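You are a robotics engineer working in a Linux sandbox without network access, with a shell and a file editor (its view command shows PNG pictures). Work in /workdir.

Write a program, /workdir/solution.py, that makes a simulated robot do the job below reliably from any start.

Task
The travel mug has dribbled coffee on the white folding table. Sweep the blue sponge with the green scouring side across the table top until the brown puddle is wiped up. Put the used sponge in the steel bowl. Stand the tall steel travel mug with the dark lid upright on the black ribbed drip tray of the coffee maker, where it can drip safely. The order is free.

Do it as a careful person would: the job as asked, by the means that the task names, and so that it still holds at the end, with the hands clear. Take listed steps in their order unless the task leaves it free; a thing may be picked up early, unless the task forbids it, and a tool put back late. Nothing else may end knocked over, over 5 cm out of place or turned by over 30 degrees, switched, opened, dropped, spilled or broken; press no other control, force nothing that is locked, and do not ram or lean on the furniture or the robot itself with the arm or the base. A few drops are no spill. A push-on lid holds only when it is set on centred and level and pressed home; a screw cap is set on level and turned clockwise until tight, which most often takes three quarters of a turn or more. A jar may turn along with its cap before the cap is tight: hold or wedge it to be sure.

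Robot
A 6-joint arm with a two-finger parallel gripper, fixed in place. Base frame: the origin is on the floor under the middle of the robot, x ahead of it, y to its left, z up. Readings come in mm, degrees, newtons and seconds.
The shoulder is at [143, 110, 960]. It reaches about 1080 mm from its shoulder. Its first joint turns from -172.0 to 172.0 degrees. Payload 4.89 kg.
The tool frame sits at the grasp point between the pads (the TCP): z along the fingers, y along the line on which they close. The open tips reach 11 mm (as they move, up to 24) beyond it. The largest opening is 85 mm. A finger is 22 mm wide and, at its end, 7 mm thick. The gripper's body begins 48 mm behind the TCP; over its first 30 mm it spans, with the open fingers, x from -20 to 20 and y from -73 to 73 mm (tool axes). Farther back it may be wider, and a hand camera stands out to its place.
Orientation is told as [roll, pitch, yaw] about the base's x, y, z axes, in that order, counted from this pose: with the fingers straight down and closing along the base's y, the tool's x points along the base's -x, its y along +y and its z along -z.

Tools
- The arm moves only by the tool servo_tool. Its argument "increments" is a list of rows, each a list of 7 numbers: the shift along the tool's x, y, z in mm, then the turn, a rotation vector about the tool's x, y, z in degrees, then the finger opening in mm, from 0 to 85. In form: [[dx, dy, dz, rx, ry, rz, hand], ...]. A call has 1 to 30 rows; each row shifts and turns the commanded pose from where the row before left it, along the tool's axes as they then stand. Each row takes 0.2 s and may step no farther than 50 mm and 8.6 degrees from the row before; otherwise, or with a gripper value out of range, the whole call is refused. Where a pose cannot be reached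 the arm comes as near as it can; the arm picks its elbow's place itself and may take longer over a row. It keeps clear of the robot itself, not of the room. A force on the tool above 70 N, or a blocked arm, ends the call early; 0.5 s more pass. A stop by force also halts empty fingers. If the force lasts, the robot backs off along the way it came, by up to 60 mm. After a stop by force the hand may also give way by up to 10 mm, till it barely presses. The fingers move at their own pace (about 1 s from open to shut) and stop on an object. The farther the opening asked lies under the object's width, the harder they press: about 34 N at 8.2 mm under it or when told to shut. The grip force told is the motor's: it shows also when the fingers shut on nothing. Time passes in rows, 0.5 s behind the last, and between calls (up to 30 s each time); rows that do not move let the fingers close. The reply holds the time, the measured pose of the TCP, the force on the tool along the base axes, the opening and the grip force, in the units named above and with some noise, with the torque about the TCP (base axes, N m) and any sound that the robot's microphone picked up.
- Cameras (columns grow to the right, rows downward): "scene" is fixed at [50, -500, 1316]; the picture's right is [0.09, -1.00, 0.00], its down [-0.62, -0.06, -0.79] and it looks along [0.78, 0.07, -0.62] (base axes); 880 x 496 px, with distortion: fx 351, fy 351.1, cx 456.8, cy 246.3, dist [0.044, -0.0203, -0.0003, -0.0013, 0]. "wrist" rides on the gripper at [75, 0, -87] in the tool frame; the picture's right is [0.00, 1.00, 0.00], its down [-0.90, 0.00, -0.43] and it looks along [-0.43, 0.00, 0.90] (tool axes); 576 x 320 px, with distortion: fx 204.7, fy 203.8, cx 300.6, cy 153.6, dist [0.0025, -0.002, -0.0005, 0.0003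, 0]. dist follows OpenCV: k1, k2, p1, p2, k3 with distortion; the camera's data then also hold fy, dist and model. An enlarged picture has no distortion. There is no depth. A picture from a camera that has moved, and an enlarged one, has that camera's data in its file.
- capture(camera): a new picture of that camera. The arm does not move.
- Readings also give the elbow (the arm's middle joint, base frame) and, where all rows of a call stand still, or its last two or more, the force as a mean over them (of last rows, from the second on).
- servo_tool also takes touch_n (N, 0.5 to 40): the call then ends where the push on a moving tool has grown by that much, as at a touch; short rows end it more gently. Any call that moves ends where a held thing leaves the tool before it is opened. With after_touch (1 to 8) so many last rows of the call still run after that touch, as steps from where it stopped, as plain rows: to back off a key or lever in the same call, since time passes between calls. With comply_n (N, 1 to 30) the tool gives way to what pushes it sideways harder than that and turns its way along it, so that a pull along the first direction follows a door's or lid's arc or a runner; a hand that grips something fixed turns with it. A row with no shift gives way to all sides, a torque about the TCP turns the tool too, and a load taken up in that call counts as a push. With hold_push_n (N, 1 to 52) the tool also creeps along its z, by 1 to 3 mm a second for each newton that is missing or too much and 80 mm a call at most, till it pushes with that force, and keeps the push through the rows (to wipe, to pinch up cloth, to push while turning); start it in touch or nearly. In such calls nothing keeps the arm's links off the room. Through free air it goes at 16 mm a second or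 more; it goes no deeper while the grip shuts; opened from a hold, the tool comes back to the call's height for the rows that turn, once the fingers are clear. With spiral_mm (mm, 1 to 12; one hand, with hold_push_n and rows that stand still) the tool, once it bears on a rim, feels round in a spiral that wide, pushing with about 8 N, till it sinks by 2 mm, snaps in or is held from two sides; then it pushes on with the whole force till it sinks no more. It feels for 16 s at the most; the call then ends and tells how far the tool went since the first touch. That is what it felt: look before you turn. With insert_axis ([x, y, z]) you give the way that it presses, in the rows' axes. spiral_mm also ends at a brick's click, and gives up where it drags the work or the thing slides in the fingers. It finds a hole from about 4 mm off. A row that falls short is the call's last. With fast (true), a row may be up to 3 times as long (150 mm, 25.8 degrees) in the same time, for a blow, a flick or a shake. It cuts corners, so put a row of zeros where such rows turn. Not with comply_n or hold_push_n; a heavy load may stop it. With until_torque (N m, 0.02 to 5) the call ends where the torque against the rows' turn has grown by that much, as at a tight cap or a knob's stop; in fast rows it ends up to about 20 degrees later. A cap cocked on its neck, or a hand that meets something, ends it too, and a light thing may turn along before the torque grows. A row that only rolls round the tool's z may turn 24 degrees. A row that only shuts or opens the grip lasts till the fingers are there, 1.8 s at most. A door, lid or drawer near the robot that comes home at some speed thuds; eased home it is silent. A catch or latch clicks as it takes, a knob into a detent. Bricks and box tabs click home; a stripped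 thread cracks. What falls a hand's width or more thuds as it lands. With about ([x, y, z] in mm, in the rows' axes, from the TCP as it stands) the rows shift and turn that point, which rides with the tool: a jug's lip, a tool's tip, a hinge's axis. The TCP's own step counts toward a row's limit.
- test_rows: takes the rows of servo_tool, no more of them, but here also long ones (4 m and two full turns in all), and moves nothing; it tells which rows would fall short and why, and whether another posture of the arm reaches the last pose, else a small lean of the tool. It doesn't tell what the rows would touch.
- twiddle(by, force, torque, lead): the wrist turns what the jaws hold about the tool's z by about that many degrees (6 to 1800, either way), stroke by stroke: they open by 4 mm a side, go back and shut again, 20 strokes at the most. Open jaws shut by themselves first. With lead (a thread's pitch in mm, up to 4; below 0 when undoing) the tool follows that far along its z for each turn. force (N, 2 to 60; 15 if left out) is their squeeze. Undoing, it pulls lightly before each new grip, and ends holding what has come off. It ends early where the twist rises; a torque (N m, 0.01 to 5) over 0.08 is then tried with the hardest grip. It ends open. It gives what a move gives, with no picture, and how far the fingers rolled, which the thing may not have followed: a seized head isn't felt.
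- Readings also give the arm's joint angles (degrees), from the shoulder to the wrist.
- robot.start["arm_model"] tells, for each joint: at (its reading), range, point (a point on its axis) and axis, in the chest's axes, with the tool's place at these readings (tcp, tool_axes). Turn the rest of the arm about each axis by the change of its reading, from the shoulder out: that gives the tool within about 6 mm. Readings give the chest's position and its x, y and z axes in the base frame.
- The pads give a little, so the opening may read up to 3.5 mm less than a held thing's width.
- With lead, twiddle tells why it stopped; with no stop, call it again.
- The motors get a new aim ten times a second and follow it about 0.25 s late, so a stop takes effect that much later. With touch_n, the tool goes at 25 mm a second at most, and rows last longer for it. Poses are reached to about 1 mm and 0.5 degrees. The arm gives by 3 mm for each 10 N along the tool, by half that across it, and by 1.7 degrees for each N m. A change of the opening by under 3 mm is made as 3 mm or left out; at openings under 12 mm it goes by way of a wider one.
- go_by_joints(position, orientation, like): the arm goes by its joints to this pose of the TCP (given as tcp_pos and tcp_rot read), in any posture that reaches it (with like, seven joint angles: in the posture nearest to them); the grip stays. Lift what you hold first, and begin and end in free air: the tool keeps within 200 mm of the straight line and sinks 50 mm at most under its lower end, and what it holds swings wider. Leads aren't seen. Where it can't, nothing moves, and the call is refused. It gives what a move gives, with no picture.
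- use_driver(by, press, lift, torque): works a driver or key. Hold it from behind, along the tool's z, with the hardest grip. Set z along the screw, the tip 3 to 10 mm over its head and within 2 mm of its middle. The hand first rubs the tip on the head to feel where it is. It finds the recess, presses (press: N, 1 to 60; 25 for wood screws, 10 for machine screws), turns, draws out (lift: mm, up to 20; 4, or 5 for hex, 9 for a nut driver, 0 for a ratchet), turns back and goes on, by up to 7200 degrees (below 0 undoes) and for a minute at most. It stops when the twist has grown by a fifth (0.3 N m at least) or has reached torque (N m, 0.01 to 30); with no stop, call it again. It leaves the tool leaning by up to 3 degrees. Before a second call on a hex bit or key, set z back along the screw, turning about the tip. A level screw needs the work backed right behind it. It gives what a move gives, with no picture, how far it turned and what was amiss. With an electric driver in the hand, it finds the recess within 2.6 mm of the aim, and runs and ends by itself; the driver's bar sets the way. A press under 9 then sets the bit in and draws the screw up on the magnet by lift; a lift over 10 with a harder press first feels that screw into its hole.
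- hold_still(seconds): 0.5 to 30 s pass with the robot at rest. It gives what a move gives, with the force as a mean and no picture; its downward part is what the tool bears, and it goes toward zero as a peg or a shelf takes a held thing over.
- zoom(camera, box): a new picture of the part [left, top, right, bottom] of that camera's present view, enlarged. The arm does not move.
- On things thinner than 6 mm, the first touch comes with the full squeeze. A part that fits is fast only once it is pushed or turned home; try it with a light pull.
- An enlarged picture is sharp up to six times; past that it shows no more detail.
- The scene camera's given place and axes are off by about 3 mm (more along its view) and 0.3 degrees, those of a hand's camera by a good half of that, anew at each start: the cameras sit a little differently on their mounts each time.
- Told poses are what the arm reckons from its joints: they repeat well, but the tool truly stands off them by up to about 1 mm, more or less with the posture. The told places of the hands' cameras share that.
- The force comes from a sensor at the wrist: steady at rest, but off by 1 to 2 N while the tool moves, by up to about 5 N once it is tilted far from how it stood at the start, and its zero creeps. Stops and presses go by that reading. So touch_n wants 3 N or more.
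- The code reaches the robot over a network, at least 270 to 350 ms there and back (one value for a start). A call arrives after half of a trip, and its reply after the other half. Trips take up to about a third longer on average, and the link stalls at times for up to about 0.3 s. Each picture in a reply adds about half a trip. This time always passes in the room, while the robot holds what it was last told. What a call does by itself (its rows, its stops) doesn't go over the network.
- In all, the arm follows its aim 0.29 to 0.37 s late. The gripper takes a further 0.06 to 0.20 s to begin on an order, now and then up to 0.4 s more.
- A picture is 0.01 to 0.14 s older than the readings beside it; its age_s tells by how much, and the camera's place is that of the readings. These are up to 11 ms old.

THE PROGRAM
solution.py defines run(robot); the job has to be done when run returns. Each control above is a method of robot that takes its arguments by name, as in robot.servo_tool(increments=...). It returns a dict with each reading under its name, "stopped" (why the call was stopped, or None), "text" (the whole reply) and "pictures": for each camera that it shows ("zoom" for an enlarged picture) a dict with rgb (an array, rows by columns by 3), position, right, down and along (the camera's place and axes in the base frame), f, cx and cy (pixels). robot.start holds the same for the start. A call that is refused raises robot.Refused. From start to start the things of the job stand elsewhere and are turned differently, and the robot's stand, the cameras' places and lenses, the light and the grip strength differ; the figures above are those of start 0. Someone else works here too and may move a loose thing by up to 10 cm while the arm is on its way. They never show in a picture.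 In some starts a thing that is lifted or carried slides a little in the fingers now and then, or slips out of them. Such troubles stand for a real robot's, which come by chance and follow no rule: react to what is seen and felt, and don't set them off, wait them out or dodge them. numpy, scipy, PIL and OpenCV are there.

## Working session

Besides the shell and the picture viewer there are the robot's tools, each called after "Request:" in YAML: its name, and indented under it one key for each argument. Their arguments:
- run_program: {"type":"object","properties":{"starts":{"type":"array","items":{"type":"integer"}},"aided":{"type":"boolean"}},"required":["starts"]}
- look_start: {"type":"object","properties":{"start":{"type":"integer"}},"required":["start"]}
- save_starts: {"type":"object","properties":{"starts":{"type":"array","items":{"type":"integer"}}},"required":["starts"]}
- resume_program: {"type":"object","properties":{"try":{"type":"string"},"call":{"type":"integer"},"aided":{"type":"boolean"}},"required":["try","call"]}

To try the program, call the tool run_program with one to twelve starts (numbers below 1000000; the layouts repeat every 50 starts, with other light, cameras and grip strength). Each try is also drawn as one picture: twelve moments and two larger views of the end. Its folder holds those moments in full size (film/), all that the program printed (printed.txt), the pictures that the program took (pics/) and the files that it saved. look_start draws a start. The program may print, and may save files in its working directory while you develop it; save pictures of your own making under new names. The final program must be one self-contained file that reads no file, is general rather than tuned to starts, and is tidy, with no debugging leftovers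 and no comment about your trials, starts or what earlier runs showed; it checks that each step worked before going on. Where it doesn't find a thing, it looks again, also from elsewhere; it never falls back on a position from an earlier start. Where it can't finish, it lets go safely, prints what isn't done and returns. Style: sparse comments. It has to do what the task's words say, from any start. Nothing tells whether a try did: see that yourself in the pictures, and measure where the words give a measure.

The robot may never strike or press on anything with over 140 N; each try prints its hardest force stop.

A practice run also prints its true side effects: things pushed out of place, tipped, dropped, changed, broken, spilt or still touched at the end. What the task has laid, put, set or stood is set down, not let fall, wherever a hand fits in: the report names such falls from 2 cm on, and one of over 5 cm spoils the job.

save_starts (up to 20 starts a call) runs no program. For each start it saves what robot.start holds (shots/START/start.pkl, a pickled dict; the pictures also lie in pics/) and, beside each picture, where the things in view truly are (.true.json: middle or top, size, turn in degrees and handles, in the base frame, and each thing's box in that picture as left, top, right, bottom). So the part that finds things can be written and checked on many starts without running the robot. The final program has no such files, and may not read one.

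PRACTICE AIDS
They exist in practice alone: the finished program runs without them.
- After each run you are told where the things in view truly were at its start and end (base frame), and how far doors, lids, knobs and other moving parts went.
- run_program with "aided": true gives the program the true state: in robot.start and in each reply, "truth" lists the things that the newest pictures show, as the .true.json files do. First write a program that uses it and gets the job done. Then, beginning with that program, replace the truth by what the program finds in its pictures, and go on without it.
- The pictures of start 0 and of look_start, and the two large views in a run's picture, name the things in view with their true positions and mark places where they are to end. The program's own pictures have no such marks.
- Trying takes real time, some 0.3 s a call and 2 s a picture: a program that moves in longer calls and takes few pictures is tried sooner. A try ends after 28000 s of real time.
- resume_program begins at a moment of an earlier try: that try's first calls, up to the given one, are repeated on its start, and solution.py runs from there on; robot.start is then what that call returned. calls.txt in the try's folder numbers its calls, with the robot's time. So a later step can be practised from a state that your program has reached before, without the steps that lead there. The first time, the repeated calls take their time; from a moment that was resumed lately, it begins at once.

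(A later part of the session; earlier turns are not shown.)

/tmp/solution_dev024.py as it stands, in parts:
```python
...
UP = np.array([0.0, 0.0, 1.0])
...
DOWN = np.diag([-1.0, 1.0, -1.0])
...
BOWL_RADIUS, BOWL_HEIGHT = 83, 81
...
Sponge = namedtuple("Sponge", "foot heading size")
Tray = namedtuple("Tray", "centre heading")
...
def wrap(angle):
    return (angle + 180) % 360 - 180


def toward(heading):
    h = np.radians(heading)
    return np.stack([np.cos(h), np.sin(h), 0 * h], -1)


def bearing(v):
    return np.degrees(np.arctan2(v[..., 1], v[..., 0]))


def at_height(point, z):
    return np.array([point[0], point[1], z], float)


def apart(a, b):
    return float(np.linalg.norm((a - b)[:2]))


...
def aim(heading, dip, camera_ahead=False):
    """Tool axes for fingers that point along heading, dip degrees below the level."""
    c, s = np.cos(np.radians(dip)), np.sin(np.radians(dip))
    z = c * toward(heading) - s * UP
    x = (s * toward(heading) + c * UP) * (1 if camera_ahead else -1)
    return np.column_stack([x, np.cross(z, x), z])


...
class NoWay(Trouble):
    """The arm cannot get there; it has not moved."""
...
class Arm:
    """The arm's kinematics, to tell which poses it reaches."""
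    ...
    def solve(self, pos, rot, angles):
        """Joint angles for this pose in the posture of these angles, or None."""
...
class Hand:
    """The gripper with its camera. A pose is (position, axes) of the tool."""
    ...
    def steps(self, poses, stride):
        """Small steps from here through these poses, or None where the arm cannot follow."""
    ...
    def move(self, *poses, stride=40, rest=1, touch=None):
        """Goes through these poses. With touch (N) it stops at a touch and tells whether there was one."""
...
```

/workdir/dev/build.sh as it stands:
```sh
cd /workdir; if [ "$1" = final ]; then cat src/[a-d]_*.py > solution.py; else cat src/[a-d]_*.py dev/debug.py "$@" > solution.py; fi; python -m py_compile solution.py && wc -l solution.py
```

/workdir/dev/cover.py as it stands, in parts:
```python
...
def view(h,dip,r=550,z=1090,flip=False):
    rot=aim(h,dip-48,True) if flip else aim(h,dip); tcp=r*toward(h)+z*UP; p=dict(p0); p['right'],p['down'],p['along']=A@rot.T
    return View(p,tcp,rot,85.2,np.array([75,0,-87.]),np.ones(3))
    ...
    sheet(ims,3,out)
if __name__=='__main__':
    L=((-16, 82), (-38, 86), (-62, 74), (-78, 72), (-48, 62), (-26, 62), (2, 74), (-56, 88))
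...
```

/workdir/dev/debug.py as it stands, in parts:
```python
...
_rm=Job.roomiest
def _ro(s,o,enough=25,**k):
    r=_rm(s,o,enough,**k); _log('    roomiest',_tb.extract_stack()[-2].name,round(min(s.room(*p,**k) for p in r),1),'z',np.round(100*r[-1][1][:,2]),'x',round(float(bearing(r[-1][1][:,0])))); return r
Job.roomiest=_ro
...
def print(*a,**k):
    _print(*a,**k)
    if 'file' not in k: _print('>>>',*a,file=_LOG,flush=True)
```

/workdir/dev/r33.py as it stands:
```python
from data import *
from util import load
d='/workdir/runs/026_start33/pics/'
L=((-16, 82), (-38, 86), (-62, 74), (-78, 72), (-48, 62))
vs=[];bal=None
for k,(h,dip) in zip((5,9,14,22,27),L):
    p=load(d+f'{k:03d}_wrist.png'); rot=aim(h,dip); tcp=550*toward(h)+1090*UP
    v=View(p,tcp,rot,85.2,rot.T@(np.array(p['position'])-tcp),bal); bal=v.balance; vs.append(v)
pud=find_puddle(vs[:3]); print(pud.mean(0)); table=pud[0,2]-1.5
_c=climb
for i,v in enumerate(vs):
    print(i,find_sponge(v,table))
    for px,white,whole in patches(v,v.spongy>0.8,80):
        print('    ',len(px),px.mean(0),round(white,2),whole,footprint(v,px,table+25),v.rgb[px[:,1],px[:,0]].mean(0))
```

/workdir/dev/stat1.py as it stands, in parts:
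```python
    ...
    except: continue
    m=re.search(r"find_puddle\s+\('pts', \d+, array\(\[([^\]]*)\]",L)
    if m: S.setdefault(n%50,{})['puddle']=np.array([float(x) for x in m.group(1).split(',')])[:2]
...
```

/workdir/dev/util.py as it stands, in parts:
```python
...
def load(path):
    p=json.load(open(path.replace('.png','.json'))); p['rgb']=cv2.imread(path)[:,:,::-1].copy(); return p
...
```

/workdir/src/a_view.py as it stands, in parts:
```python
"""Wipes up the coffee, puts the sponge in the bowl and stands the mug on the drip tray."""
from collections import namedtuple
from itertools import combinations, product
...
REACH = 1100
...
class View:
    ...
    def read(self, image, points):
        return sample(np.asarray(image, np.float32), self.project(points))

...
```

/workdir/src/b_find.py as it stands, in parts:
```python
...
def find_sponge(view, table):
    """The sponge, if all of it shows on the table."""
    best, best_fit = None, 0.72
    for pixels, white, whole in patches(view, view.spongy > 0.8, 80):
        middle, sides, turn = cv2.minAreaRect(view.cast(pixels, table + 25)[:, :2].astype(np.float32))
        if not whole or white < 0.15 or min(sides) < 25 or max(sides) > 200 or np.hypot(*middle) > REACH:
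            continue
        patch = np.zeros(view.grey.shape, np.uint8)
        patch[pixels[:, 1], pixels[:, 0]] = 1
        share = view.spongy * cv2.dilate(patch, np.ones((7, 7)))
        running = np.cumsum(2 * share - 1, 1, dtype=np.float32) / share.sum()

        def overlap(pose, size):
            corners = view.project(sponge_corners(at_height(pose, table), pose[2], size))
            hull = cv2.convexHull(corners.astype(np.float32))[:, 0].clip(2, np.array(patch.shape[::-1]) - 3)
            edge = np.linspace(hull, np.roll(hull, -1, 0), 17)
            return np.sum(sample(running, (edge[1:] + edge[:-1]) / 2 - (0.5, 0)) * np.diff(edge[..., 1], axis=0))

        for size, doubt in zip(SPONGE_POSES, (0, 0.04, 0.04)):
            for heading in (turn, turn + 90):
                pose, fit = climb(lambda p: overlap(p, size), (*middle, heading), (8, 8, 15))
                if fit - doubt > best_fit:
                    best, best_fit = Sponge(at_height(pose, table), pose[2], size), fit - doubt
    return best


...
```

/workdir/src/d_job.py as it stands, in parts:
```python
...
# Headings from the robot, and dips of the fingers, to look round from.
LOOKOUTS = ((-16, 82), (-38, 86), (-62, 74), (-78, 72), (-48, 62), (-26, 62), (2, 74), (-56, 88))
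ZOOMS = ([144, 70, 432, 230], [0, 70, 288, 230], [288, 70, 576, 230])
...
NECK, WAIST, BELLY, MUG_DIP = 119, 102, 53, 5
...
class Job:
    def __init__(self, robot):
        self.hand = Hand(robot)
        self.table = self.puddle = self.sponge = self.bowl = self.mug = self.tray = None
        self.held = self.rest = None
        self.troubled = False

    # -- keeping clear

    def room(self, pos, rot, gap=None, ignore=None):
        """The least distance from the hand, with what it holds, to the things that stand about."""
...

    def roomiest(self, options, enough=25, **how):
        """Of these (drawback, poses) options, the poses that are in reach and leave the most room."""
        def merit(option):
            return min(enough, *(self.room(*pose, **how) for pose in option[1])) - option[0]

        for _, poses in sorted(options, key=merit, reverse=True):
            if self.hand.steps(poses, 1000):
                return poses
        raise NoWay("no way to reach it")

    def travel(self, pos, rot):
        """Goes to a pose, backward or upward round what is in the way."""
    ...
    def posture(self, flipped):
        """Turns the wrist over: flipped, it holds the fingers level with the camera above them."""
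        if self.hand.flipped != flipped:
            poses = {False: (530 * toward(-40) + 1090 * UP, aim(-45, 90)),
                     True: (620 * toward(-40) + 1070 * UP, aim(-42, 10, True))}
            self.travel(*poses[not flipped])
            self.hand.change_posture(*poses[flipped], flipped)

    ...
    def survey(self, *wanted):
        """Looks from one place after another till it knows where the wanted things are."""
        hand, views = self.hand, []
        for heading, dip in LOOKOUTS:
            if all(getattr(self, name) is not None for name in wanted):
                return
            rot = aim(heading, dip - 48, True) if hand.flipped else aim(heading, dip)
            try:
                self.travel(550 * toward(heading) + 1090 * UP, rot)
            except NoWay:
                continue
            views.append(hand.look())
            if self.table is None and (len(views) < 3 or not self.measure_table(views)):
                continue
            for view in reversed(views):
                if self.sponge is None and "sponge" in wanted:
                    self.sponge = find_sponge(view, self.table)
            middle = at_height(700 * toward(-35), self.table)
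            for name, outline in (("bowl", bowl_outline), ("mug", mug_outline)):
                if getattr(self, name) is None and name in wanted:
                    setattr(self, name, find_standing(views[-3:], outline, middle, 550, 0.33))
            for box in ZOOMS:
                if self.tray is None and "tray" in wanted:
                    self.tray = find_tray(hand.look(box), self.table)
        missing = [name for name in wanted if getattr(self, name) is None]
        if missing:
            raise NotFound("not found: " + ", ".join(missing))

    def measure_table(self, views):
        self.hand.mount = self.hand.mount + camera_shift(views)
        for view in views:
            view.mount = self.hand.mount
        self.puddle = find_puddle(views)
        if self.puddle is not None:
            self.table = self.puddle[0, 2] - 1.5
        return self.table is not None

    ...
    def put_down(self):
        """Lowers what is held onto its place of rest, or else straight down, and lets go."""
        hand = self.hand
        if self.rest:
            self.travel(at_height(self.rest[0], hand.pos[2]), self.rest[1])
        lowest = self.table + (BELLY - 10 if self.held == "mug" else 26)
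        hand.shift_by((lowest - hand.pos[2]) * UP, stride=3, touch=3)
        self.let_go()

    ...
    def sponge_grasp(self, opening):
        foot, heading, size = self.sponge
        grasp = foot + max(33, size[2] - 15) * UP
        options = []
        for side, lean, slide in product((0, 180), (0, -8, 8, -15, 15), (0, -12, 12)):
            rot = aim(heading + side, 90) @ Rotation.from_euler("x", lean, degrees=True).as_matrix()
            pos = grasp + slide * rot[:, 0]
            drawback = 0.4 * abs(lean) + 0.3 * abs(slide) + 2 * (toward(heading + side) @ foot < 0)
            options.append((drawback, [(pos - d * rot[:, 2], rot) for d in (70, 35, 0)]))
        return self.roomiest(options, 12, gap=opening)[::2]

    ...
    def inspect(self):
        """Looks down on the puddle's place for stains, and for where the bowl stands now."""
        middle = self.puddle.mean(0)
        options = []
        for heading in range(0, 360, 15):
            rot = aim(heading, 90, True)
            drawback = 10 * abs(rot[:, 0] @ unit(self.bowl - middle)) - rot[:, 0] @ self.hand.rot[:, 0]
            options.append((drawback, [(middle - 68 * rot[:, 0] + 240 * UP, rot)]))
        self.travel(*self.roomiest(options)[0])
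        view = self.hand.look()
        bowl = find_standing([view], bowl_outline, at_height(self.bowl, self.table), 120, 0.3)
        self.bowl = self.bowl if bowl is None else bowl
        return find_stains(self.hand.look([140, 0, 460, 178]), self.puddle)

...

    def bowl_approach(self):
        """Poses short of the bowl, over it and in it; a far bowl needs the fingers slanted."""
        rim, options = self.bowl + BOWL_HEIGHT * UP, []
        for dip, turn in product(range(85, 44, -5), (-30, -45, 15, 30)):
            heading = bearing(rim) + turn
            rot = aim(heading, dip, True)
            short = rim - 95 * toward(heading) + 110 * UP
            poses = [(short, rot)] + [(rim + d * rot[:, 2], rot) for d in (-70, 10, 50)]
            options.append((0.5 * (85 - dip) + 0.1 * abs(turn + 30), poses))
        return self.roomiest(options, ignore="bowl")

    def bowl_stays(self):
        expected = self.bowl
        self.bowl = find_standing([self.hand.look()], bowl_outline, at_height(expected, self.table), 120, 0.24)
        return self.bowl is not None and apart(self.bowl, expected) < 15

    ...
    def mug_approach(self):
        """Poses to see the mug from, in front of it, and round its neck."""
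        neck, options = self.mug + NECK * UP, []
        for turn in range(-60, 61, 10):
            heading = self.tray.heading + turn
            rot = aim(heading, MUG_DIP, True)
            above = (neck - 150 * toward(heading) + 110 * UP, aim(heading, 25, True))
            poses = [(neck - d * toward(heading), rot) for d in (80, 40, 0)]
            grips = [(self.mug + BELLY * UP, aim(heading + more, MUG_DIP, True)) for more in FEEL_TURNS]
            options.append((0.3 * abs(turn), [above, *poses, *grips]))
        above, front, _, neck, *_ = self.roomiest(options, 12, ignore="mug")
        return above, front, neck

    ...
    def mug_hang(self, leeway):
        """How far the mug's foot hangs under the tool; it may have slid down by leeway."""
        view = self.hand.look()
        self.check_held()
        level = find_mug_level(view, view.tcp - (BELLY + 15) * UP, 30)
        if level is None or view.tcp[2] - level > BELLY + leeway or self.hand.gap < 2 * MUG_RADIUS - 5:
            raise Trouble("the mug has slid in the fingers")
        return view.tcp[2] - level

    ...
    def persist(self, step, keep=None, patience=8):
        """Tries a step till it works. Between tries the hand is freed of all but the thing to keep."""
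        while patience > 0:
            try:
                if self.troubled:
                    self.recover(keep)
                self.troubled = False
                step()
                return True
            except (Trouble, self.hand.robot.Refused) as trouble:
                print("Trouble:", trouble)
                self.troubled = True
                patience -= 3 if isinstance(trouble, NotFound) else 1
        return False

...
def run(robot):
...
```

View /tmp/cov.png

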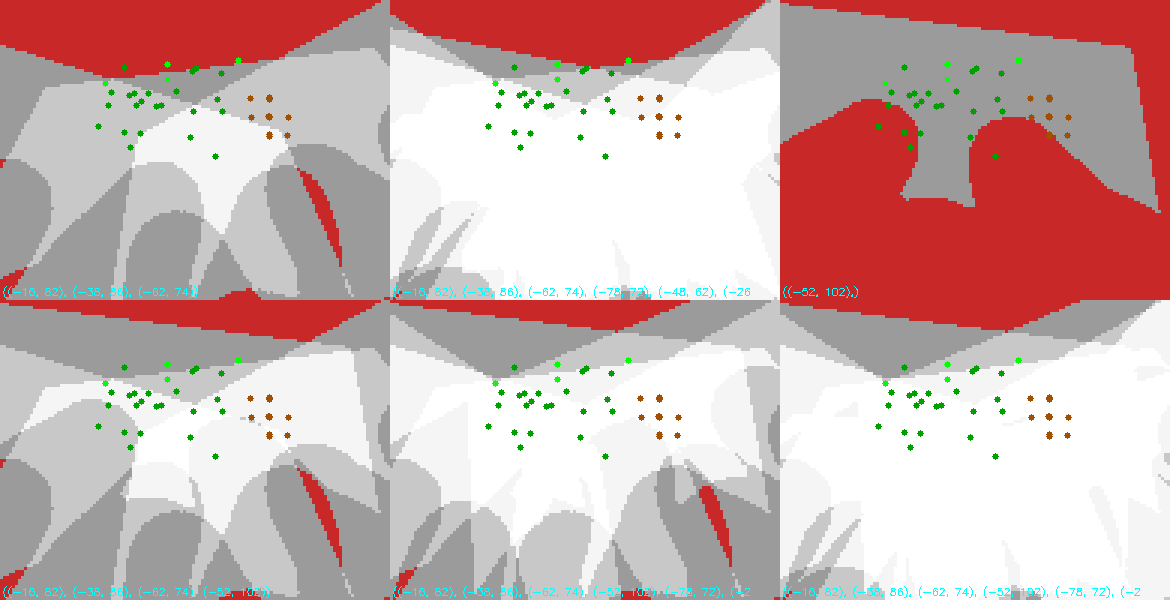

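```bash
cd /workdir; rm -rf src_v2; cp -r src src_v2; python - <<'E'
def sub(p,pairs):
    s=open(p).read()
    for a,b in pairs:
        assert s.count(a)==1,(a,s.count(a)); s=s.replace(a,b)
    open(p,'w').write(s)
sub('src/b_find.py',[
("""        if not whole or white < 0.15 or min(sides) < 25 or max(sides) > 200 or np.hypot(*middle) > REACH:
            continue
""","""        if not whole or white < 0.15 or min(sides) < 25 or max(sides) > 200 or np.hypot(*middle) > REACH:
            continue
        # The sky's reflection on shiny things is blue too, but paler.
        if np.median(view.chroma[pixels[:, 1], pixels[:, 0]]) < 0.26:
            continue
""")])
sub('src/d_job.py',[
("LOOKOUTS = ((-16, 82), (-38, 86), (-62, 74), (-78, 72), (-48, 62), (-26, 62), (2, 74), (-56, 88))",
 "LOOKOUTS = ((-16, 82), (-38, 86), (-62, 74), (-54, 104), (-24, 102), (-48, 62), (-78, 72), (-26, 62), (2, 74))"),
("        self.troubled = False\n\n    # -- keeping","        self.lookouts, self.troubled = deque(LOOKOUTS), False\n\n    # -- keeping"),
('''    def roomiest(self, options, enough=25, **how):
        """Of these (drawback, poses) options, the poses that are in reach and leave the most room."""
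        def merit(option):
            return min(enough, *(self.room(*pose, **how) for pose in option[1])) - option[0]

        for _, poses in sorted(options, key=merit, reverse=True):
            if self.hand.steps(poses, 1000):
                return poses
        raise NoWay("no way to reach it")
''','''    def roomiest(self, options, enough=25, gap=None, target=None):
        """Of these (drawback, poses) options, the poses that are in reach and leave the most room."""
        def merit(option):
            return min(enough, *(self.room(*pose, gap, target) for pose in option[1])) - option[0]

        for _, poses in sorted(options, key=merit, reverse=True):
            if self.hand.steps(poses, 1000):
                return poses
        # A thing that seems out of reach may have been mistaken, so it is looked for anew.
        if target:
            setattr(self, target, None)
        raise NoWay(f"no way to reach the {target or 'puddle'}")
'''),
("        for heading, dip in LOOKOUTS:\n","        for heading, dip in self.lookouts:\n"),
("self.roomiest(options, 12, gap=opening)[::2]",'self.roomiest(options, 12, opening, "sponge")[::2]'),
('self.roomiest(options, ignore="bowl")','self.roomiest(options, target="bowl")'),
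('self.roomiest(options, 12, ignore="mug")','self.roomiest(options, 12, target="mug")'),
("                self.troubled = True\n","                self.troubled = True\n                self.lookouts.rotate(-1)\n"),
])
sub('src/a_view.py',[("from collections import namedtuple","from collections import deque, namedtuple")])
sub('dev/debug.py',[("def _ro(s,o,enough=25,**k):\n    r=_rm(s,o,enough,**k);","def _ro(s,o,enough=25,gap=None,target=None):\n    r=_rm(s,o,enough,gap,target);"),("s.room(*p,**k)","s.room(*p,gap,target)")])
E
python dev/r33.py | grep -v "^ "; ls dev; ls shots/0; python - <<'E'
import pickle
s=pickle.load(open('/workdir/shots/0/start.pkl','rb')); print(s.keys())
E
```

```text
[ 575.7 -225.4  720.6]
0 None
1 None
2 None
3 None
4 None
base.py
brief.sh
build.sh
cover.py
data.py
debug.py
ex1.py
ex2.py
ex3.py
ex4.py
fake.py
hooks.py
hooks2.py
moved.sh
mug.sh
mugonly.py
mv.py
mv2.py
probe.py
r33.py
show.py
sl.sh
slip.py
stat1.py
stat2.py
stat3.py
t1.py
t2.py
t_tray.py
util.py
vs.py
pics
start.pkl
dict_keys(['stopped', 'text', 'time_s', 'tcp_pos', 'tcp_rot', 'wrist_force', 'moment', 'finger_gap', 'gripper_force', 'joint angles', 'elbow', 'chest position', 'chest axes', 'pictures', 'arm_model'])
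```

```bash
cd /workdir; cat > dev/plan.py <<'E'
import sys,glob,pickle,io,contextlib,collections; import numpy as np
for f in sorted(glob.glob('/workdir/src/[a-d]_*.py')): exec(compile(open(f).read(),f,'exec'))
np.set_printoptions(precision=0,suppress=True,linewidth=200)
START=pickle.load(open('/workdir/shots/0/start.pkl','rb'))
class Fake:
    class Refused(Exception): pass
    def __init__(s,W):
        s.start=START; s.W=W; s.arm=Arm(START); s.pos=np.array(START['tcp_pos'],float); s.rot=DOWN.copy(); s.q=np.array(START['joint angles'],float); s.gap=85; s.sq=0; s.trace=[]
    def reply(s,stopped=None):
        return {'stopped':stopped,'tcp_pos':s.pos,'tcp_rot':Rotation.from_matrix(s.rot@DOWN).as_euler('xyz',degrees=True),'joint angles':s.q,'wrist_force':[0,0,0],'finger_gap':s.gap,'gripper_force':s.sq}
    def servo_tool(s,increments,touch_n=None):
        for r in increments:
            s.pos=s.pos+s.rot@r[:3]; s.rot=s.rot@Rotation.from_rotvec(r[3:6],degrees=True).as_matrix()
        q=s.arm.solve(s.pos,s.rot,s.q+np.r_[np.zeros(6),sum(r[5] for r in increments)])
        if q is not None: s.q=q; s.q[6]=wrap(s.q[6])
        g=r[6]; s.gap=82 if 74<g<80 else g; s.sq=20 if g<50 or 74<g<80 else 0
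        return s.reply('force' if touch_n==4 and 74<g<80 else None)
    def test_rows(s,increments): return ''
    def hold_still(s,seconds): return s.reply()
    def go_by_joints(s,position,orientation,like):
        s.pos=np.array(position); s.rot=Rotation.from_euler('xyz',orientation,degrees=True).as_matrix()@DOWN; s.q=np.array(like); return s.reply()
class V: pass
def trial(W):
    G=globals()
    def look(h,box=None):
        h.pose=h.pos,h.rot; v=V(); v.tcp=h.pos; W['looks']+=1; return v
    W['looks']=0; W['in']=False; Hand.look=look
    G['camera_shift']=lambda v:np.zeros(3); G['find_puddle']=lambda v:W['puddle']; G['find_stains']=lambda v,p:np.zeros((0,3))
    G['find_sponge']=lambda v,t:W['sponge']; G['find_tray']=lambda v,t:W['tray']
    G['find_standing']=lambda v,o,*a:W['bowl' if o is bowl_outline else 'mug']
    G['find_mug_level']=lambda v,f,l:v.tcp[2]-BELLY
    def sib(j):
        return j.held is None and j.sponge is None and W['in']
    Job.sponge_in_bowl=sib
    rooms={}
    def ro(j,o,enough=25,gap=None,target=None):
        r=_rm(j,o,enough,gap,target); k=sys._getframe(1).f_code.co_name
        if k=='bowl_approach' and j.held: W['in']=True
        rooms[k]=min(rooms.get(k,999),min(j.room(*p,gap,target) for p in r)); return r
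    Job.roomiest=ro
    out=io.StringIO()
    with contextlib.redirect_stdout(out): run(Fake(W))
    return out.getvalue(),rooms
_rm=Job.roomiest
U,Vv=toward(-45.),toward(45.)
def world(seed,margin):
    rng=np.random.default_rng(seed)
    mug=rng.choice([760,810,860,910,960] if margin>50 else [810,860,910])*U+rng.choice([20,70,120])*Vv+720*UP
    tray=Tray(mug+(-265,-201,100),-45.); pud=mug+(-85,266,1.5); ang=np.arange(0,360,10.)
    puddle=np.vstack([pud+k*np.c_[38*np.cos(np.radians(ang)),25*np.sin(np.radians(ang)),0*ang] for k in(.5,1)])
    while True:
        sp=mug+rng.uniform(-400,-130+margin)*U+rng.uniform(-360-margin,50+margin)*Vv
        bw=mug+rng.uniform(-240-margin,100+margin)*U+rng.uniform(130-margin,400+margin)*Vv
        m=mug+6*UP+(rng.uniform(0,margin)*toward(rng.uniform(0,360)) if rng.random()<.3 else 0)
        loc=np.array([(sp-tray.centre)@U,(sp-tray.centre)@Vv])
        if apart(sp,bw)>170 and apart(sp,m)>130 and apart(sp,pud)>110 and apart(bw,pud)>135 and apart(bw,m)>150 and not(loc[0]>-190 and loc[1]<180) and (m-tray.centre)@Vv>190 and np.hypot(*bw[:2])<1100: break
    return dict(sponge=Sponge(sp,rng.uniform(0,180),(90,60,32)),bowl=bw,mug=m,tray=tray,puddle=puddle)
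def job(a):
    W=world(*a); return (a[0],W,*trial(W))
if __name__=='__main__':
    from multiprocessing import Pool
    a,b,m=map(int,sys.argv[1:4]); R=Pool(2).map(job,[(s,m) for s in range(a,b)],1); bad=0
    for s,W,out,rooms in R:
        low={k:round(v) for k,v in rooms.items() if v<4}
        if out!='Done.\n' or low:
            bad+=out!='Done.\n'; print(s,'sp',W['sponge'].foot[:2],round(W['sponge'].heading),'bowl',W['bowl'][:2],'mug',W['mug'][:2],'tray',W['tray'].centre[:2],dict(collections.Counter(out.splitlines())),low)
    print(bad,'of',len(R))
E
python - <<'E'
import pickle,numpy as np
S=pickle.load(open('/tmp/S.pkl','rb')); A=np.array([[1,-1],[1,1]])/2**.5
L=[(s['travel mug'],s['sponge'],s['steel bowl']) for s in S.values() if len(s)==4]+[np.array(x) for x in([(693,-594),(363,-559),(867,-400)],[(693,-594),(240,-575),(818,-227)],[(622,-594),(309,-414),(816,-303)],[(658,-488),(282,-387),(798,-232)],[(658,-559),(386,-536),(728,-368)])]
L=np.array(L)@A.T
print('mug',np.unique(np.round(L[:,0],-1),axis=0).tolist())
for k,n in((1,'sponge'),(2,'bowl')): d=L[:,k]-L[:,0]; print(n,d.min(0).round(),d.max(0).round())
E
time timeout 550 python dev/plan.py 0 16 0
```

```text
mug [[810.0, 20.0], [810.0, 70.0], [810.0, 120.0], [860.0, 20.0], [860.0, 70.0], [860.0, 120.0], [910.0, 70.0], [910.0, 120.0]]
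sponge [-362. -307.] [-194.    4.]
bowl [-235.  171.] [ 75. 373.]
0 of 16
real	0m9.087s
user	0m16.950s
sys	0m0.108s
```

```bash
cd /workdir; time timeout 280 python dev/plan.py 16 316 0 | cut -c1-260; timeout 280 python dev/plan.py 400 640 80 | cut -c1-260
```

```text
204 sp [ 562. -530.] 38 bowl [ 728. -425.] mug [ 693. -594.] tray [ 428. -795.] {'Done.': 1} {'mug_approach': 3}
205 sp [ 438. -300.] 69 bowl [ 741. -227.] mug [ 693. -523.] tray [ 428. -724.] {'Done.': 1} {'sweep': 0}
0 of 300
402 sp [ 378. -524.] 167 bowl [ 996. -439.] mug [ 600. -656.] tray [ 393. -830.] {'Trouble: no way to reach the bowl': 8, 'Not done: the sponge is not in the bowl': 1} {}
410 sp [ 105. -536.] 128 bowl [ 681. -433.] mug [ 618. -594.] tray [ 357. -724.] {'Done.': 1} {'mug_approach': -5}
418 sp [ 394. -446.] 99 bowl [ 994. -420.] mug [ 622. -594.] tray [ 357. -795.] {'Trouble: no way to reach the bowl': 8, 'Not done: the sponge is not in the bowl': 1} {}
432 sp [ 427. -391.] 44 bowl [ 755. -448.] mug [ 693. -594.] tray [ 428. -795.] {'Done.': 1} {'mug_approach': 2}
434 sp [ 490. -547.] 124 bowl [ 869. -624.] mug [ 619. -651.] tray [ 428. -866.] {'Trouble: no way to reach the bowl': 8, 'Not done: the sponge is not in the bowl': 1} {}
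444 sp [ 447. -331.] 3 bowl [ 974. -452.] mug [ 728. -559.] tray [ 463. -760.] {'Trouble: no way to reach the bowl': 8, 'Not done: the sponge is not in the bowl': 1} {}
448 sp [ 267. -509.] 31 bowl [ 676. -456.] mug [ 658. -629.] tray [ 393. -830.] {'Done.': 1} {'mug_approach': 0}
465 sp [ 392. -270.] 104 bowl [ 672. -317.] mug [ 658. -488.] tray [ 393. -689.] {'Done.': 1} {'mug_approach': -4}
504 sp [ 344. -460.] 156 bowl [1030. -381.] mug [ 693. -665.] tray [ 428. -866.] {'Trouble: no way to reach the bowl': 8, 'Not done: the sponge is not in the bowl': 1} {}
511 sp [ 487. -503.] 134 bowl [ 720. -459.] mug [ 773. -611.] tray [ 463. -760.] {'Done.': 1} {'mug_approach': -34}
533 sp [ 253. -508.] 142 bowl [1021. -340.] mug [ 750. -573.] tray [ 428. -795.] {'Trouble: no way to reach the bowl': 8, 'Not done: the sponge is not in the bowl': 1} {}
536 sp [ 175. -666.] 18 bowl [ 866. -630.] mug [ 693. -665.] tray [ 428. -866.] {'Trouble: no way to reach the bowl': 8, 'Not done: the sponge is not in the bowl': 1} {}
545 sp [ 458. -526.] 38 bowl [1027. -355.] mug [ 608. -553.] tray [ 322. -760.] {'Trouble: no way to reach the bowl': 8, 'Not done: the sponge is not in the bowl': 1} {}
550 sp [ 717. -524.] 123 bowl [1012. -382.] mug [ 693. -665.] tray [ 428. -866.] {'Trouble: no way to reach the bowl': 8, 'Trouble: no clear way': 16, 'Not done: the sponge is not in the bowl; the mug is not on the drip tray; the hand is not clear': 1} {}
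558 sp [ 192. -594.] 18 bowl [ 991. -427.] mug [ 708. -551.] tray [ 393. -760.] {'Trouble: no way to reach the bowl': 8, 'Not done: the sponge is not in the bowl': 1} {}
560 sp [ 301. -591.] 30 bowl [ 983. -439.] mug [ 783. -658.] tray [ 463. -830.] {'Trouble: no way to reach the bowl': 8, 'Not done: the sponge is not in the bowl': 1} {}
583 sp [ 169. -578.] 121 bowl [ 646. -415.] mug [ 587. -559.] tray [ 322. -760.] {'Done.': 1} {'mug_approach': -1}
590 sp [ 462. -318.] 39 bowl [ 968. -487.] mug [ 693. -523.] tray [ 428. -724.] {'Trouble: no way to reach the bowl': 8, 'Not done: the sponge is not in the bowl': 1} {}
599 sp [ 673. -484.] 27 bowl [1061. -225.] mug [ 764. -594.] tray [ 499. -795.] {'Trouble: no way to reach the bowl': 8, 'Not done: the sponge is not in the bowl': 1} {}
629 sp [ 421. -347.] 35 bowl [1003. -419.] mug [ 728. -559.] tray [ 463. -760.] {'Trouble: no way to reach the bowl': 8, 'Not done: the sponge is not in the bowl': 1} {}
14 of 240
real	2m41.602s
user	5m18.405s
sys	0m0.197s
```

```bash
cd /workdir; cat dev/moved.sh; python - <<'E'
import glob,re,numpy as np
seen=set()
for d in sorted(glob.glob('/workdir/runs/0*_start*')):
    try: L=open(d+'/log.txt').read().splitlines()
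    except: continue
    n=int(d.split('start')[-1]); last={}; held=set()
    for l in L:
        if 'take_sponge/set_grip' in l: held.add('sponge')
        if 'take_mug/set_grip' in l: held.add('travel mug')
        m=re.search(r'## (sponge|steel bowl|travel mug) \[([^\]]*)\]',l)
        if m and m.group(1) not in held:
            p=np.array([float(x) for x in m.group(2).split()]); k=m.group(1)
            if k in last and np.linalg.norm(p-last[k])>20 and (n,k) not in seen: seen.add((n,k)); print(d.split('/')[-1],k,last[k],'->',p,round(np.linalg.norm(p-last[k])),round(np.hypot(*p[:2])))
            last[k]=p
print(len({int(d.split('start')[-1]) for d in glob.glob('/workdir/runs/0*_start*')}),'start numbers')
E
cat > dev/reach.py <<'E'
from plan import *
j=Job(Fake({})); h=j.hand; h.move((550*toward(-30.)+960*UP,aim(-30.,90,True)))
for dip in (55,50,45,40,35):
  row=[]
  for turn in (-45,-30,-15,0,15,30):
    best=0
    for r in range(900,1250,10):
        rim=r*toward(-24.)+801*UP; hd=-24.+turn; rot=aim(hd,dip,True)
        poses=[(rim-95*toward(hd)+110*UP,rot)]+[(rim+d*rot[:,2],rot) for d in(-70,10,50)]
        if h.steps(poses,1000): best=r
    row.append(best)
  print(dip,row)
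E
cd dev; python reach.py
```

```text
for d in "$@"; do a=$(awk '/take_sponge\/set_grip/{exit} /## sponge/' $d/log.txt | wc -l); b=$(awk '/take_mug\/set_grip/{exit} /## travel mug \[/' $d/log.txt | wc -l); c=$(awk '/stow_sponge\/set_grip/{exit} /## steel bowl/' $d/log.txt | wc -l); echo "$d sponge:$a mug:$b bowl:$c lookouts:$(grep -c 'survey/travel' $d/log.txt) sweeps:$(grep -c 'roomiest sweep' $d/log.txt) stains:$(grep find_stains $d/log.txt | sed "s/.*'pts', \([0-9]*\).*/\1/; s/.*find_stains.*/0/" | tr '\n' ' ') sponge-rel: $(awk '/take_sponge\/set_grip/{f=1} f&&/## sponge/' $d/log.txt | sed 's/.*rel \[//; s/\].*//' | awk '{printf "%d ", $3}')"; done
007_start25 sponge [ 274. -501.  736.] -> [ 273. -500.  763.] 27 570
007_start25 travel mug [ 692. -593.  819.] -> [ 533. -590.  820.] 159 795
007_start4 sponge [ 421. -425.  736.] -> [ 421. -424.  763.] 27 598
007_start4 travel mug [ 622. -523.  819.] -> [ 463. -519.  813.] 159 696
008_start10 sponge [ 268. -515.  736.] -> [ 267. -514.  762.] 26 579
008_start10 travel mug [ 658. -559.  819.] -> [ 499. -555.  819.] 159 746
008_start11 sponge [ 442. -357.  736.] -> [ 442. -357.  762.] 26 568
008_start11 travel mug [ 657. -559.  819.] -> [ 498. -554.  819.] 159 745
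008_start12 sponge [ 361. -566.  736.] -> [ 361. -566.  762.] 26 671
008_start12 travel mug [ 691. -522.  820.] -> [ 533. -518.  820.] 158 743
008_start13 sponge [ 247. -575.  736.] -> [ 247. -575.  762.] 26 626
008_start13 travel mug [ 622. -523.  820.] -> [ 463. -519.  820.] 159 696
008_start14 sponge [ 474. -369.  736.] -> [ 473. -368.  763.] 27 599
008_start14 travel mug [ 657. -559.  819.] -> [ 499. -554.  820.] 158 746
008_start15 sponge [ 546. -467.  736.] -> [ 546. -465.  764.] 28 717
008_start15 travel mug [ 694. -594.  819.] -> [ 533. -590.  819.] 161 795
008_start16 sponge [ 350. -419.  736.] -> [ 350. -418.  763.] 27 545
008_start16 travel mug [ 623. -523.  818.] -> [ 465. -518.  813.] 158 696
008_start7 sponge [ 301. -520.  736.] -> [ 301. -520.  763.] 27 601
008_start7 travel mug [ 693. -594.  819.] -> [ 534. -589.  816.] 159 795
008_start8 sponge [ 229. -544.  736.] -> [ 230. -544.  762.] 26 591
008_start8 travel mug [ 657. -559.  819.] -> [ 499. -555.  819.] 158 746
008_start9 sponge [ 343. -339.  736.] -> [ 343. -339.  762.] 26 482
008_start9 travel mug [ 587. -558.  819.] -> [ 427. -554.  820.] 160 699
021_start56 sponge [ 301. -474.  744.] -> [ 282. -478.  736.] 21 555
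49 start numbers
55 [1030, 1050, 0, 990, 1060, 1050]
50 [1040, 1050, 0, 950, 1060, 1050]
45 [1040, 1050, 0, 910, 1070, 1060]
40 [1040, 1060, 0, 0, 1070, 1060]
35 [1040, 1050, 0, 0, 1070, 1060]
```

```bash
cd /workdir; python - <<'E'
p='src/d_job.py'; s=open(p).read()
a=s.index('    def bowl_approach(self):'); b=s.index('    def bowl_stays(self):')
s=s[:a]+'''    def bowl_approach(self):
        """Poses short of the bowl, over it and in it; a far bowl needs slanted fingers, at its near side."""
        options = []
        for dip, turn, nearer in product(range(85, 44, -5), (-30, -45, 15, 30), (0, 11, 22)):
            heading = bearing(self.bowl) + turn
            rim = self.bowl + BOWL_HEIGHT * UP - nearer * toward(heading)
            rot = aim(heading, dip, True)
            short = rim - 95 * toward(heading) + 110 * UP
            poses = [(short, rot)] + [(rim + d * rot[:, 2], rot) for d in (-70, 10, 50)]
            options.append((0.5 * (85 - dip) + 0.1 * abs(turn + 30) + 3 * nearer, poses))
        return self.roomiest(options, target="bowl")

'''+s[b:]
open(p,'w').write(s)
E
cat > dev/p550.py <<'E'
from plan import *
import plan
_t=Job.travel
def t(j,pos,rot):
    try: return _t(j,pos,rot)
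    except NoWay:
        if not hasattr(j,'x'):
            j.x=1; print('STUCK',sys._getframe(1).f_code.co_name,j.held,j.hand.pos,j.hand.angles,round(j.room(*j.hand.pose)),pos,round(j.room(pos,rot)),file=sys.stderr)
        raise
Job.travel=t
for s in map(int,sys.argv[1:]):
    W=world(s,80); print(s,W['bowl'],collections.Counter(trial(W)[0].splitlines()))
E
cd dev; time python p550.py 402 418 434 444 504 533 536 545 550 558 560 590 599 629
```

```text
402 [ 996. -439.  720.] Counter({'Done.': 1})
418 [ 994. -420.  720.] Counter({'Done.': 1})
434 [ 869. -624.  720.] Counter({'Done.': 1})
444 [ 974. -452.  720.] Counter({'Done.': 1})
504 [1030. -381.  720.] Counter({'Trouble: no way to reach the bowl': 8, 'Not done: the sponge is not in the bowl': 1})
533 [1021. -340.  720.] Counter({'Done.': 1})
536 [ 866. -630.  720.] Counter({'Done.': 1})
545 [1027. -355.  720.] Counter({'Done.': 1})
550 [1012. -382.  720.] Counter({'Done.': 1})
558 [ 991. -427.  720.] Counter({'Done.': 1})
560 [ 983. -439.  720.] Counter({'Done.': 1})
590 [ 968. -487.  720.] Counter({'Done.': 1})
599 [1061. -225.  720.] Counter({'Done.': 1})
629 [1003. -419.  720.] Counter({'Done.': 1})
real	1m5.709s
user	1m5.810s
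sys	0m0.052s
```

```bash
cd /workdir/dev; cat > p551.py <<'E'
from plan import *
_t=Job.travel
def t(j,pos,rot):
    try: return _t(j,pos,rot)
    except NoWay:
        if not hasattr(j,'x'):
            j.x=1; h=j.hand; print('STUCK',sys._getframe(1).f_code.co_name,j.held,h.pos,h.angles,h.rot[:,2]*100,round(j.room(*h.pose)),pos,round(j.room(pos,rot)),j.mug,j.tray,file=sys.stderr)
            start,turned=h.pose; back=-toward(bearing(start+pos))
            for up,away in((0,0),(60,0),(130,0),(220,0),(60,70),(130,70),(130,140),(220,140),(220,220)):
                for route in([(start+up*UP+away*back,turned),(pos,rot)],[(start+up*UP+away*back,turned),(pos+up*UP+away*back,rot),(pos,rot)]):
                    st=h.steps(route,15); print(up,away,len(route),st and round(min(j.room(*s) for s in st)),file=sys.stderr)
        raise
Job.travel=t
W=world(550,80); W['bowl']=W['bowl']+(60,0,0); print(collections.Counter(trial(W)[0].splitlines()))
E
python p551.py
```

```text
Counter({'Trouble: no clear way': 16, 'Trouble: no way to reach the bowl': 8, 'Not done: the sponge is not in the bowl; the mug is not on the drip tray; the hand is not clear': 1})STUCK put_down sponge [ 494. -241. 1090.] [-50. -15.   0. 121. 132.  79. -22.] [ 42. -21. -88.] 421 [ 717. -524. 1090.] 173 [ 693. -665.  726.] Tray(centre=array([ 428., -866.,  820.]), heading=-45.0)
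0 0 2 None
0 0 3 None
60 0 2 None
60 0 3 None
130 0 2 None
130 0 3 None
220 0 2 None
220 0 3 None
60 70 2 None
60 70 3 None
130 70 2 None
130 70 3 None
130 140 2 None
130 140 3 None
220 140 2 None
220 140 3 None
220 220 2 None
220 220 3 None
```

```bash
cd /workdir; python - <<'E'
p='src/d_job.py'; s=open(p).read()
old="self.travel(at_height(self.rest[0], hand.pos[2]), self.rest[1])"
assert s.count(old)==1
s=s.replace(old,"self.travel(at_height(self.rest[0], min(hand.pos[2], self.table + 200)), self.rest[1])")
open(p,'w').write(s)
E
cd dev; python p551.py; cat > plook.py <<'E'
from plan import *
# every lookout, from every other, in both postures
W=world(3,0)
for flipped in (False,True):
    j=Job(Fake(W)); j.table=720.; j.tray=Tray(np.array([357.,-724,820]),-45.); j.mug=np.array([622.,-523,726]); h=j.hand
    j.travel(550*toward(-38.)+1090*UP,aim(-38.,86)); j.posture(flipped); out=[]
    for a in LOOKOUTS:
        try:
            j.travel(550*toward(a[0])+1090*UP,aim(a[0],a[1]-48,True) if flipped else aim(*a)); out.append((a,round(j.room(*h.pose)),np.round(h.angles).astype(int).tolist()))
        except NoWay: out.append((a,'no'))
    print(flipped,*out,sep='\n  ')
E
python plook.py
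```

```text
Counter({'Trouble: no way to reach the bowl': 8, 'Not done: the sponge is not in the bowl': 1})
False
  ((-16, 82), 348, [-35, -6, 0, 106, 107, 87, -19])
  ((-38, 86), 207, [-58, -3, 0, 101, 103, 89, -20])
  ((-62, 74), 133, [-86, -6, 0, 108, 117, 84, -23])
  ((-54, 104), 103, [-72, 10, 0, 85, 81, 94, -18])
  ((-24, 102), 307, [-41, 6, 0, 90, 84, 93, -16])
  ((-48, 62), 152, [-74, -12, 0, 119, 133, 78, -23])
  ((-78, 72), 170, [-102, -4, 0, 108, 120, 83, -23])
  ((-26, 62), 298, [-50, -15, 0, 121, 132, 79, -22])
  ((2, 74), 487, [-16, -11, 0, 113, 117, 85, -18])
True
  ((-16, 82), 348, [-47, -9, 0, 110, -27, -65, -18])
  ((-38, 86), 225, [-70, -5, 0, 105, -32, -65, -21])
  ((-62, 74), 133, [-98, -7, 0, 111, -16, -58, -17])
  ((-54, 104), 131, [-82, 7, 0, 89, -53, -75, -24])
  ((-24, 102), 305, [-50, 3, 0, 94, -50, -75, -22])
  ((-48, 62), 151, [-86, -13, 0, 122, 2, -53, -11])
  ((-78, 72), 169, [-113, -5, 0, 111, -13, -58, -16])
  ((-26, 62), 298, [-62, -16, 0, 124, 1, -55, -10])
  ((2, 74), 486, [-27, -13, 0, 116, -16, -64, -14])
```

```bash
cd /workdir; cat > dev/farbowl.py <<'E'
_product=product
def product(*a):
    if len(a)==3 and a[2]==(0,11,22): a=((50,45),a[1],(22,))
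    return _product(*a)
E
sh dev/build.sh dev/farbowl.py
```

```text
1036 solution.py
```

Request:
run_program:
  starts: [33,75,83,67]
  aided: true

```text
start 33: the program ran to its end; ended at 296 s after 163 calls; force stops 0; side effects: none; picture: runs/027_start33/film.png
truly, at the start (base frame, mm): sponge middle [282.0, -387.0, 736.0]; steel bowl middle [798.0, -232.0, 760.0], turned 55.0 degrees; travel mug middle [658.0, -488.0, 806.0], turned 135.0 degrees; coffee maker drip tray top [393.0, -689.0, 820.0], turned -135.0 degrees; coffee maker lid middle [391.0, -687.0, 1128.0], turned to -0.0 degrees (shut 0.0, open 80.0); large cup key middle [431.0, -793.0, 1146.0], slid to -0.0 (shut 0.0, open 2.0); coffee pod middle [293.0, -725.0, 750.0], turned -151.0 degrees; coffee pod middle [243.0, -775.0, 750.0], turned -114.0 degrees; medium cup key middle [464.0, -759.0, 1146.0], slid to -0.0 (shut 0.0, open 2.0); coffee pod middle [344.0, -675.0, 750.0], turned 172.0 degrees; pod coffee maker middle [398.0, -771.0, 971.0], turned -135.0 degrees; small cup key middle [497.0, -726.0, 1146.0], slid to -0.0 (shut 0.0, open 2.0); coffee pod middle [394.0, -624.0, 750.0], turned 135.0 degrees
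truly, at the end (base frame, mm): sponge middle [803.0, -232.0, 754.0]; steel bowl middle [793.0, -224.0, 760.0], turned 58.0 degrees; travel mug middle [395.0, -690.0, 900.0], turned 135.0 degrees; coffee maker drip tray top [393.0, -689.0, 820.0], turned -135.0 degrees; coffee maker lid middle [391.0, -687.0, 1128.0], turned to -0.0 degrees (shut 0.0, open 80.0); travel mug lid middle [395.0, -690.0, 968.0], turned 135.0 degrees; small cup key middle [497.0, -726.0, 1146.0], slid to -0.0 (shut 0.0, open 2.0); pod coffee maker middle [398.0, -771.0, 971.0], turned -135.0 degrees; medium cup key middle [464.0, -759.0, 1146.0], slid to -0.0 (shut 0.0, open 2.0); coffee pod middle [394.0, -624.0, 750.0], turned 135.0 degrees; large cup key middle [431.0, -793.0, 1146.0], slid to -0.0 (shut 0.0, open 2.0); coffee maker power key middle [542.0, -759.0, 1146.0], slid to -0.0 (shut 0.0, open 2.0); coffee pod middle [344.0, -675.0, 750.0], turned 172.0 degrees; silicone trivet middle [615.0, -488.0, 723.0], turned 135.0 degrees; coffee pod middle [293.0, -725.0, 750.0], turned -151.0 degrees
truly, parts that move: coffee maker lid turns from 0 (shut) to 80 (open) degrees: -0 at the start, -0 to -0 on the way, -0 at the end; large cup key slides from 0 (shut) to 2 (open) mm: -0 at the start, -0 to -0 on the way, -0 at the end; medium cup key slides from 0 (shut) to 2 (open) mm: -0 at the start, -0 to -0 on the way, -0 at the end; small cup key slides from 0 (shut) to 2 (open) mm: -0 at the start, -0 to -0 on the way, -0 at the end; coffee maker power key slides from 0 (shut) to 2 (open) mm: -0 at the start, -0 to -0 on the way, -0 at the end; pod drawer slides from 0 (shut) to 240 (open) mm: 0 at the start, 0 to 0 on the way, 0 at the end; microwave time dial turns from 0 (shut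) to 270 (open) degrees: 0 at the start, 0 to 0 on the way, 0 at the end; microwave start key slides from 0 (shut) to 2 (open) mm: -0 at the start, -0 to -0 on the way, -0 at the end
Trouble: the mug has slid in the fingers
Done.

start 75: the program ran to its end; ended at 220 s after 119 calls; force stops 0; side effects: none; picture: runs/027_start75/film.png
truly, at the start (base frame, mm): sponge middle [274.0, -501.0, 736.0]; steel bowl middle [955.0, -436.0, 760.0], turned 122.0 degrees; travel mug middle [693.0, -594.0, 806.0], turned 135.0 degrees; coffee maker drip tray top [428.0, -795.0, 820.0], turned -135.0 degrees
truly, at the end (base frame, mm): sponge middle [960.0, -442.0, 754.0]; steel bowl middle [952.0, -432.0, 760.0], turned 123.0 degrees; travel mug middle [427.0, -797.0, 900.0], turned 134.0 degrees; coffee maker drip tray top [428.0, -795.0, 820.0], turned -135.0 degrees; coffee maker lid middle [426.0, -793.0, 1128.0], turned to -0.0 degrees (shut 0.0, open 80.0); travel mug lid middle [427.0, -797.0, 968.0], turned 134.0 degrees; coffee pod middle [429.0, -730.0, 750.0], turned 135.0 degrees; small cup key middle [532.0, -832.0, 1146.0], slid to -0.0 (shut 0.0, open 2.0); medium cup key middle [499.0, -866.0, 1146.0], slid to -0.0 (shut 0.0, open 2.0); pod coffee maker middle [433.0, -878.0, 971.0], turned -135.0 degrees; coffee pod middle [379.0, -781.0, 750.0], turned 172.0 degrees; silicone trivet middle [651.0, -594.0, 723.0], turned 135.0 degrees
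truly, parts that move: coffee maker lid turns from 0 (shut) to 80 (open) degrees: -0 at the start, -0 to -0 on the way, -0 at the end; small cup key slides from 0 (shut) to 2 (open) mm: -0 at the start, -0 to -0 on the way, -0 at the end; pod drawer slides from 0 (shut) to 240 (open) mm: 0 at the start, 0 to 0 on the way, 0 at the end; microwave start key slides from 0 (shut) to 2 (open) mm: -0 at the start, -0 to -0 on the way, -0 at the end; medium cup key slides from 0 (shut) to 2 (open) mm: -0 at the start, -0 to -0 on the way, -0 at the end; large cup key slides from 0 (shut) to 2 (open) mm: -0 at the start, -0 to -0 on the way, -0 at the end; coffee maker power key slides from 0 (shut) to 2 (open) mm: -0 at the start, -0 to -0 on the way, -0 at the end
Done.

start 83: the program ran to its end; ended at 288 s after 159 calls; force stops 0; side effects: none; picture: runs/027_start83/film.png
truly, at the start (base frame, mm): sponge middle [282.0, -387.0, 736.0]; steel bowl middle [798.0, -232.0, 760.0], turned 55.0 degrees; travel mug middle [658.0, -488.0, 806.0], turned 135.0 degrees; coffee maker drip tray top [393.0, -689.0, 820.0], turned -135.0 degrees; travel mug lid middle [658.0, -488.0, 874.0], turned 135.0 degrees; coffee maker lid middle [391.0, -687.0, 1128.0], turned to -0.0 degrees (shut 0.0, open 80.0)
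truly, at the end (base frame, mm): sponge middle [786.0, -226.0, 754.0]; steel bowl middle [777.0, -219.0, 760.0], turned 57.0 degrees; travel mug middle [399.0, -695.0, 900.0], turned 136.0 degrees; coffee maker drip tray top [393.0, -689.0, 820.0], turned -135.0 degrees; coffee maker lid middle [391.0, -687.0, 1128.0], turned to -0.0 degrees (shut 0.0, open 80.0); travel mug lid middle [399.0, -695.0, 968.0], turned 136.0 degrees; small cup key middle [497.0, -726.0, 1146.0], slid to -0.0 (shut 0.0, open 2.0); pod coffee maker middle [398.0, -771.0, 971.0], turned -135.0 degrees; coffee pod middle [394.0, -624.0, 750.0], turned 135.0 degrees; coffee pod middle [344.0, -675.0, 750.0], turned 172.0 degrees; silicone trivet middle [615.0, -488.0, 723.0], turned 135.0 degrees
truly, parts that move: coffee maker lid turns from 0 (shut) to 80 (open) degrees: -0 at the start, -0 to -0 on the way, -0 at the end; pod drawer slides from 0 (shut) to 240 (open) mm: 0 at the start, 0 to 0 on the way, 0 at the end; microwave start key slides from 0 (shut) to 2 (open) mm: -0 at the start, -0 to -0 on the way, -0 at the end; microwave time dial turns from 0 (shut) to 270 (open) degrees: 0 at the start, 0 to 0 on the way, 0 at the end; microwave stop key slides from 0 (shut) to 2 (open) mm: -0 at the start, -0 to -0 on the way, -0 at the end; small cup key slides from 0 (shut) to 2 (open) mm: -0 at the start, -0 to -0 on the way, -0 at the end
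Trouble: the mug has slid in the fingers
Done.

start 67: the program ran to its end; ended at 227 s after 119 calls; force stops 0; side effects: none; picture: runs/027_start67/film.png
truly, at the start (base frame, mm): sponge middle [408.0, -245.0, 736.0]; steel bowl middle [742.0, -336.0, 760.0], turned 124.0 degrees; travel mug middle [622.0, -523.0, 806.0], turned 135.0 degrees; coffee maker drip tray top [357.0, -724.0, 820.0], turned -135.0 degrees; coffee maker lid middle [356.0, -723.0, 1128.0], turned to -0.0 degrees (shut 0.0, open 80.0); travel mug lid middle [622.0, -523.0, 874.0], turned 135.0 degrees; small cup key middle [462.0, -762.0, 1146.0], slid to -0.0 (shut 0.0, open 2.0)
truly, at the end (base frame, mm): sponge middle [748.0, -340.0, 755.0]; steel bowl middle [739.0, -330.0, 760.0], turned 124.0 degrees; travel mug middle [364.0, -731.0, 900.0], turned 134.0 degrees; coffee maker drip tray top [357.0, -724.0, 820.0], turned -135.0 degrees; coffee maker lid middle [356.0, -723.0, 1128.0], turned to -0.0 degrees (shut 0.0, open 80.0); travel mug lid middle [364.0, -731.0, 968.0], turned 134.0 degrees; small cup key middle [462.0, -762.0, 1146.0], slid to -0.0 (shut 0.0, open 2.0); coffee pod middle [358.0, -660.0, 750.0], turned 135.0 degrees; pod coffee maker middle [363.0, -807.0, 971.0], turned -135.0 degrees; medium cup key middle [428.0, -795.0, 1146.0], slid to -0.0 (shut 0.0, open 2.0); coffee maker power key middle [506.0, -795.0, 1146.0], slid to -0.0 (shut 0.0, open 2.0); silicone trivet middle [580.0, -523.0, 723.0], turned 135.0 degrees; large cup key middle [395.0, -828.0, 1146.0], slid to -0.0 (shut 0.0, open 2.0); coffee pod middle [308.0, -710.0, 750.0], turned 172.0 degrees
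truly, parts that move: coffee maker lid turns from 0 (shut) to 80 (open) degrees: -0 at the start, -0 to -0 on the way, -0 at the end; small cup key slides from 0 (shut) to 2 (open) mm: -0 at the start, -0 to -0 on the way, -0 at the end; microwave time dial turns from 0 (shut) to 270 (open) degrees: 0 at the start, 0 to 0 on the way, 0 at the end; microwave start key slides from 0 (shut) to 2 (open) mm: -0 at the start, -0 to -0 on the way, -0 at the end; medium cup key slides from 0 (shut) to 2 (open) mm: -0 at the start, -0 to -0 on the way, -0 at the end; large cup key slides from 0 (shut) to 2 (open) mm: -0 at the start, -0 to -0 on the way, -0 at the end; coffee maker power key slides from 0 (shut) to 2 (open) mm: -0 at the start, -0 to -0 on the way, -0 at the end; microwave stop key slides from 0 (shut) to 2 (open) mm: -0 at the start, -0 to -0 on the way, -0 at the end
Done.
```

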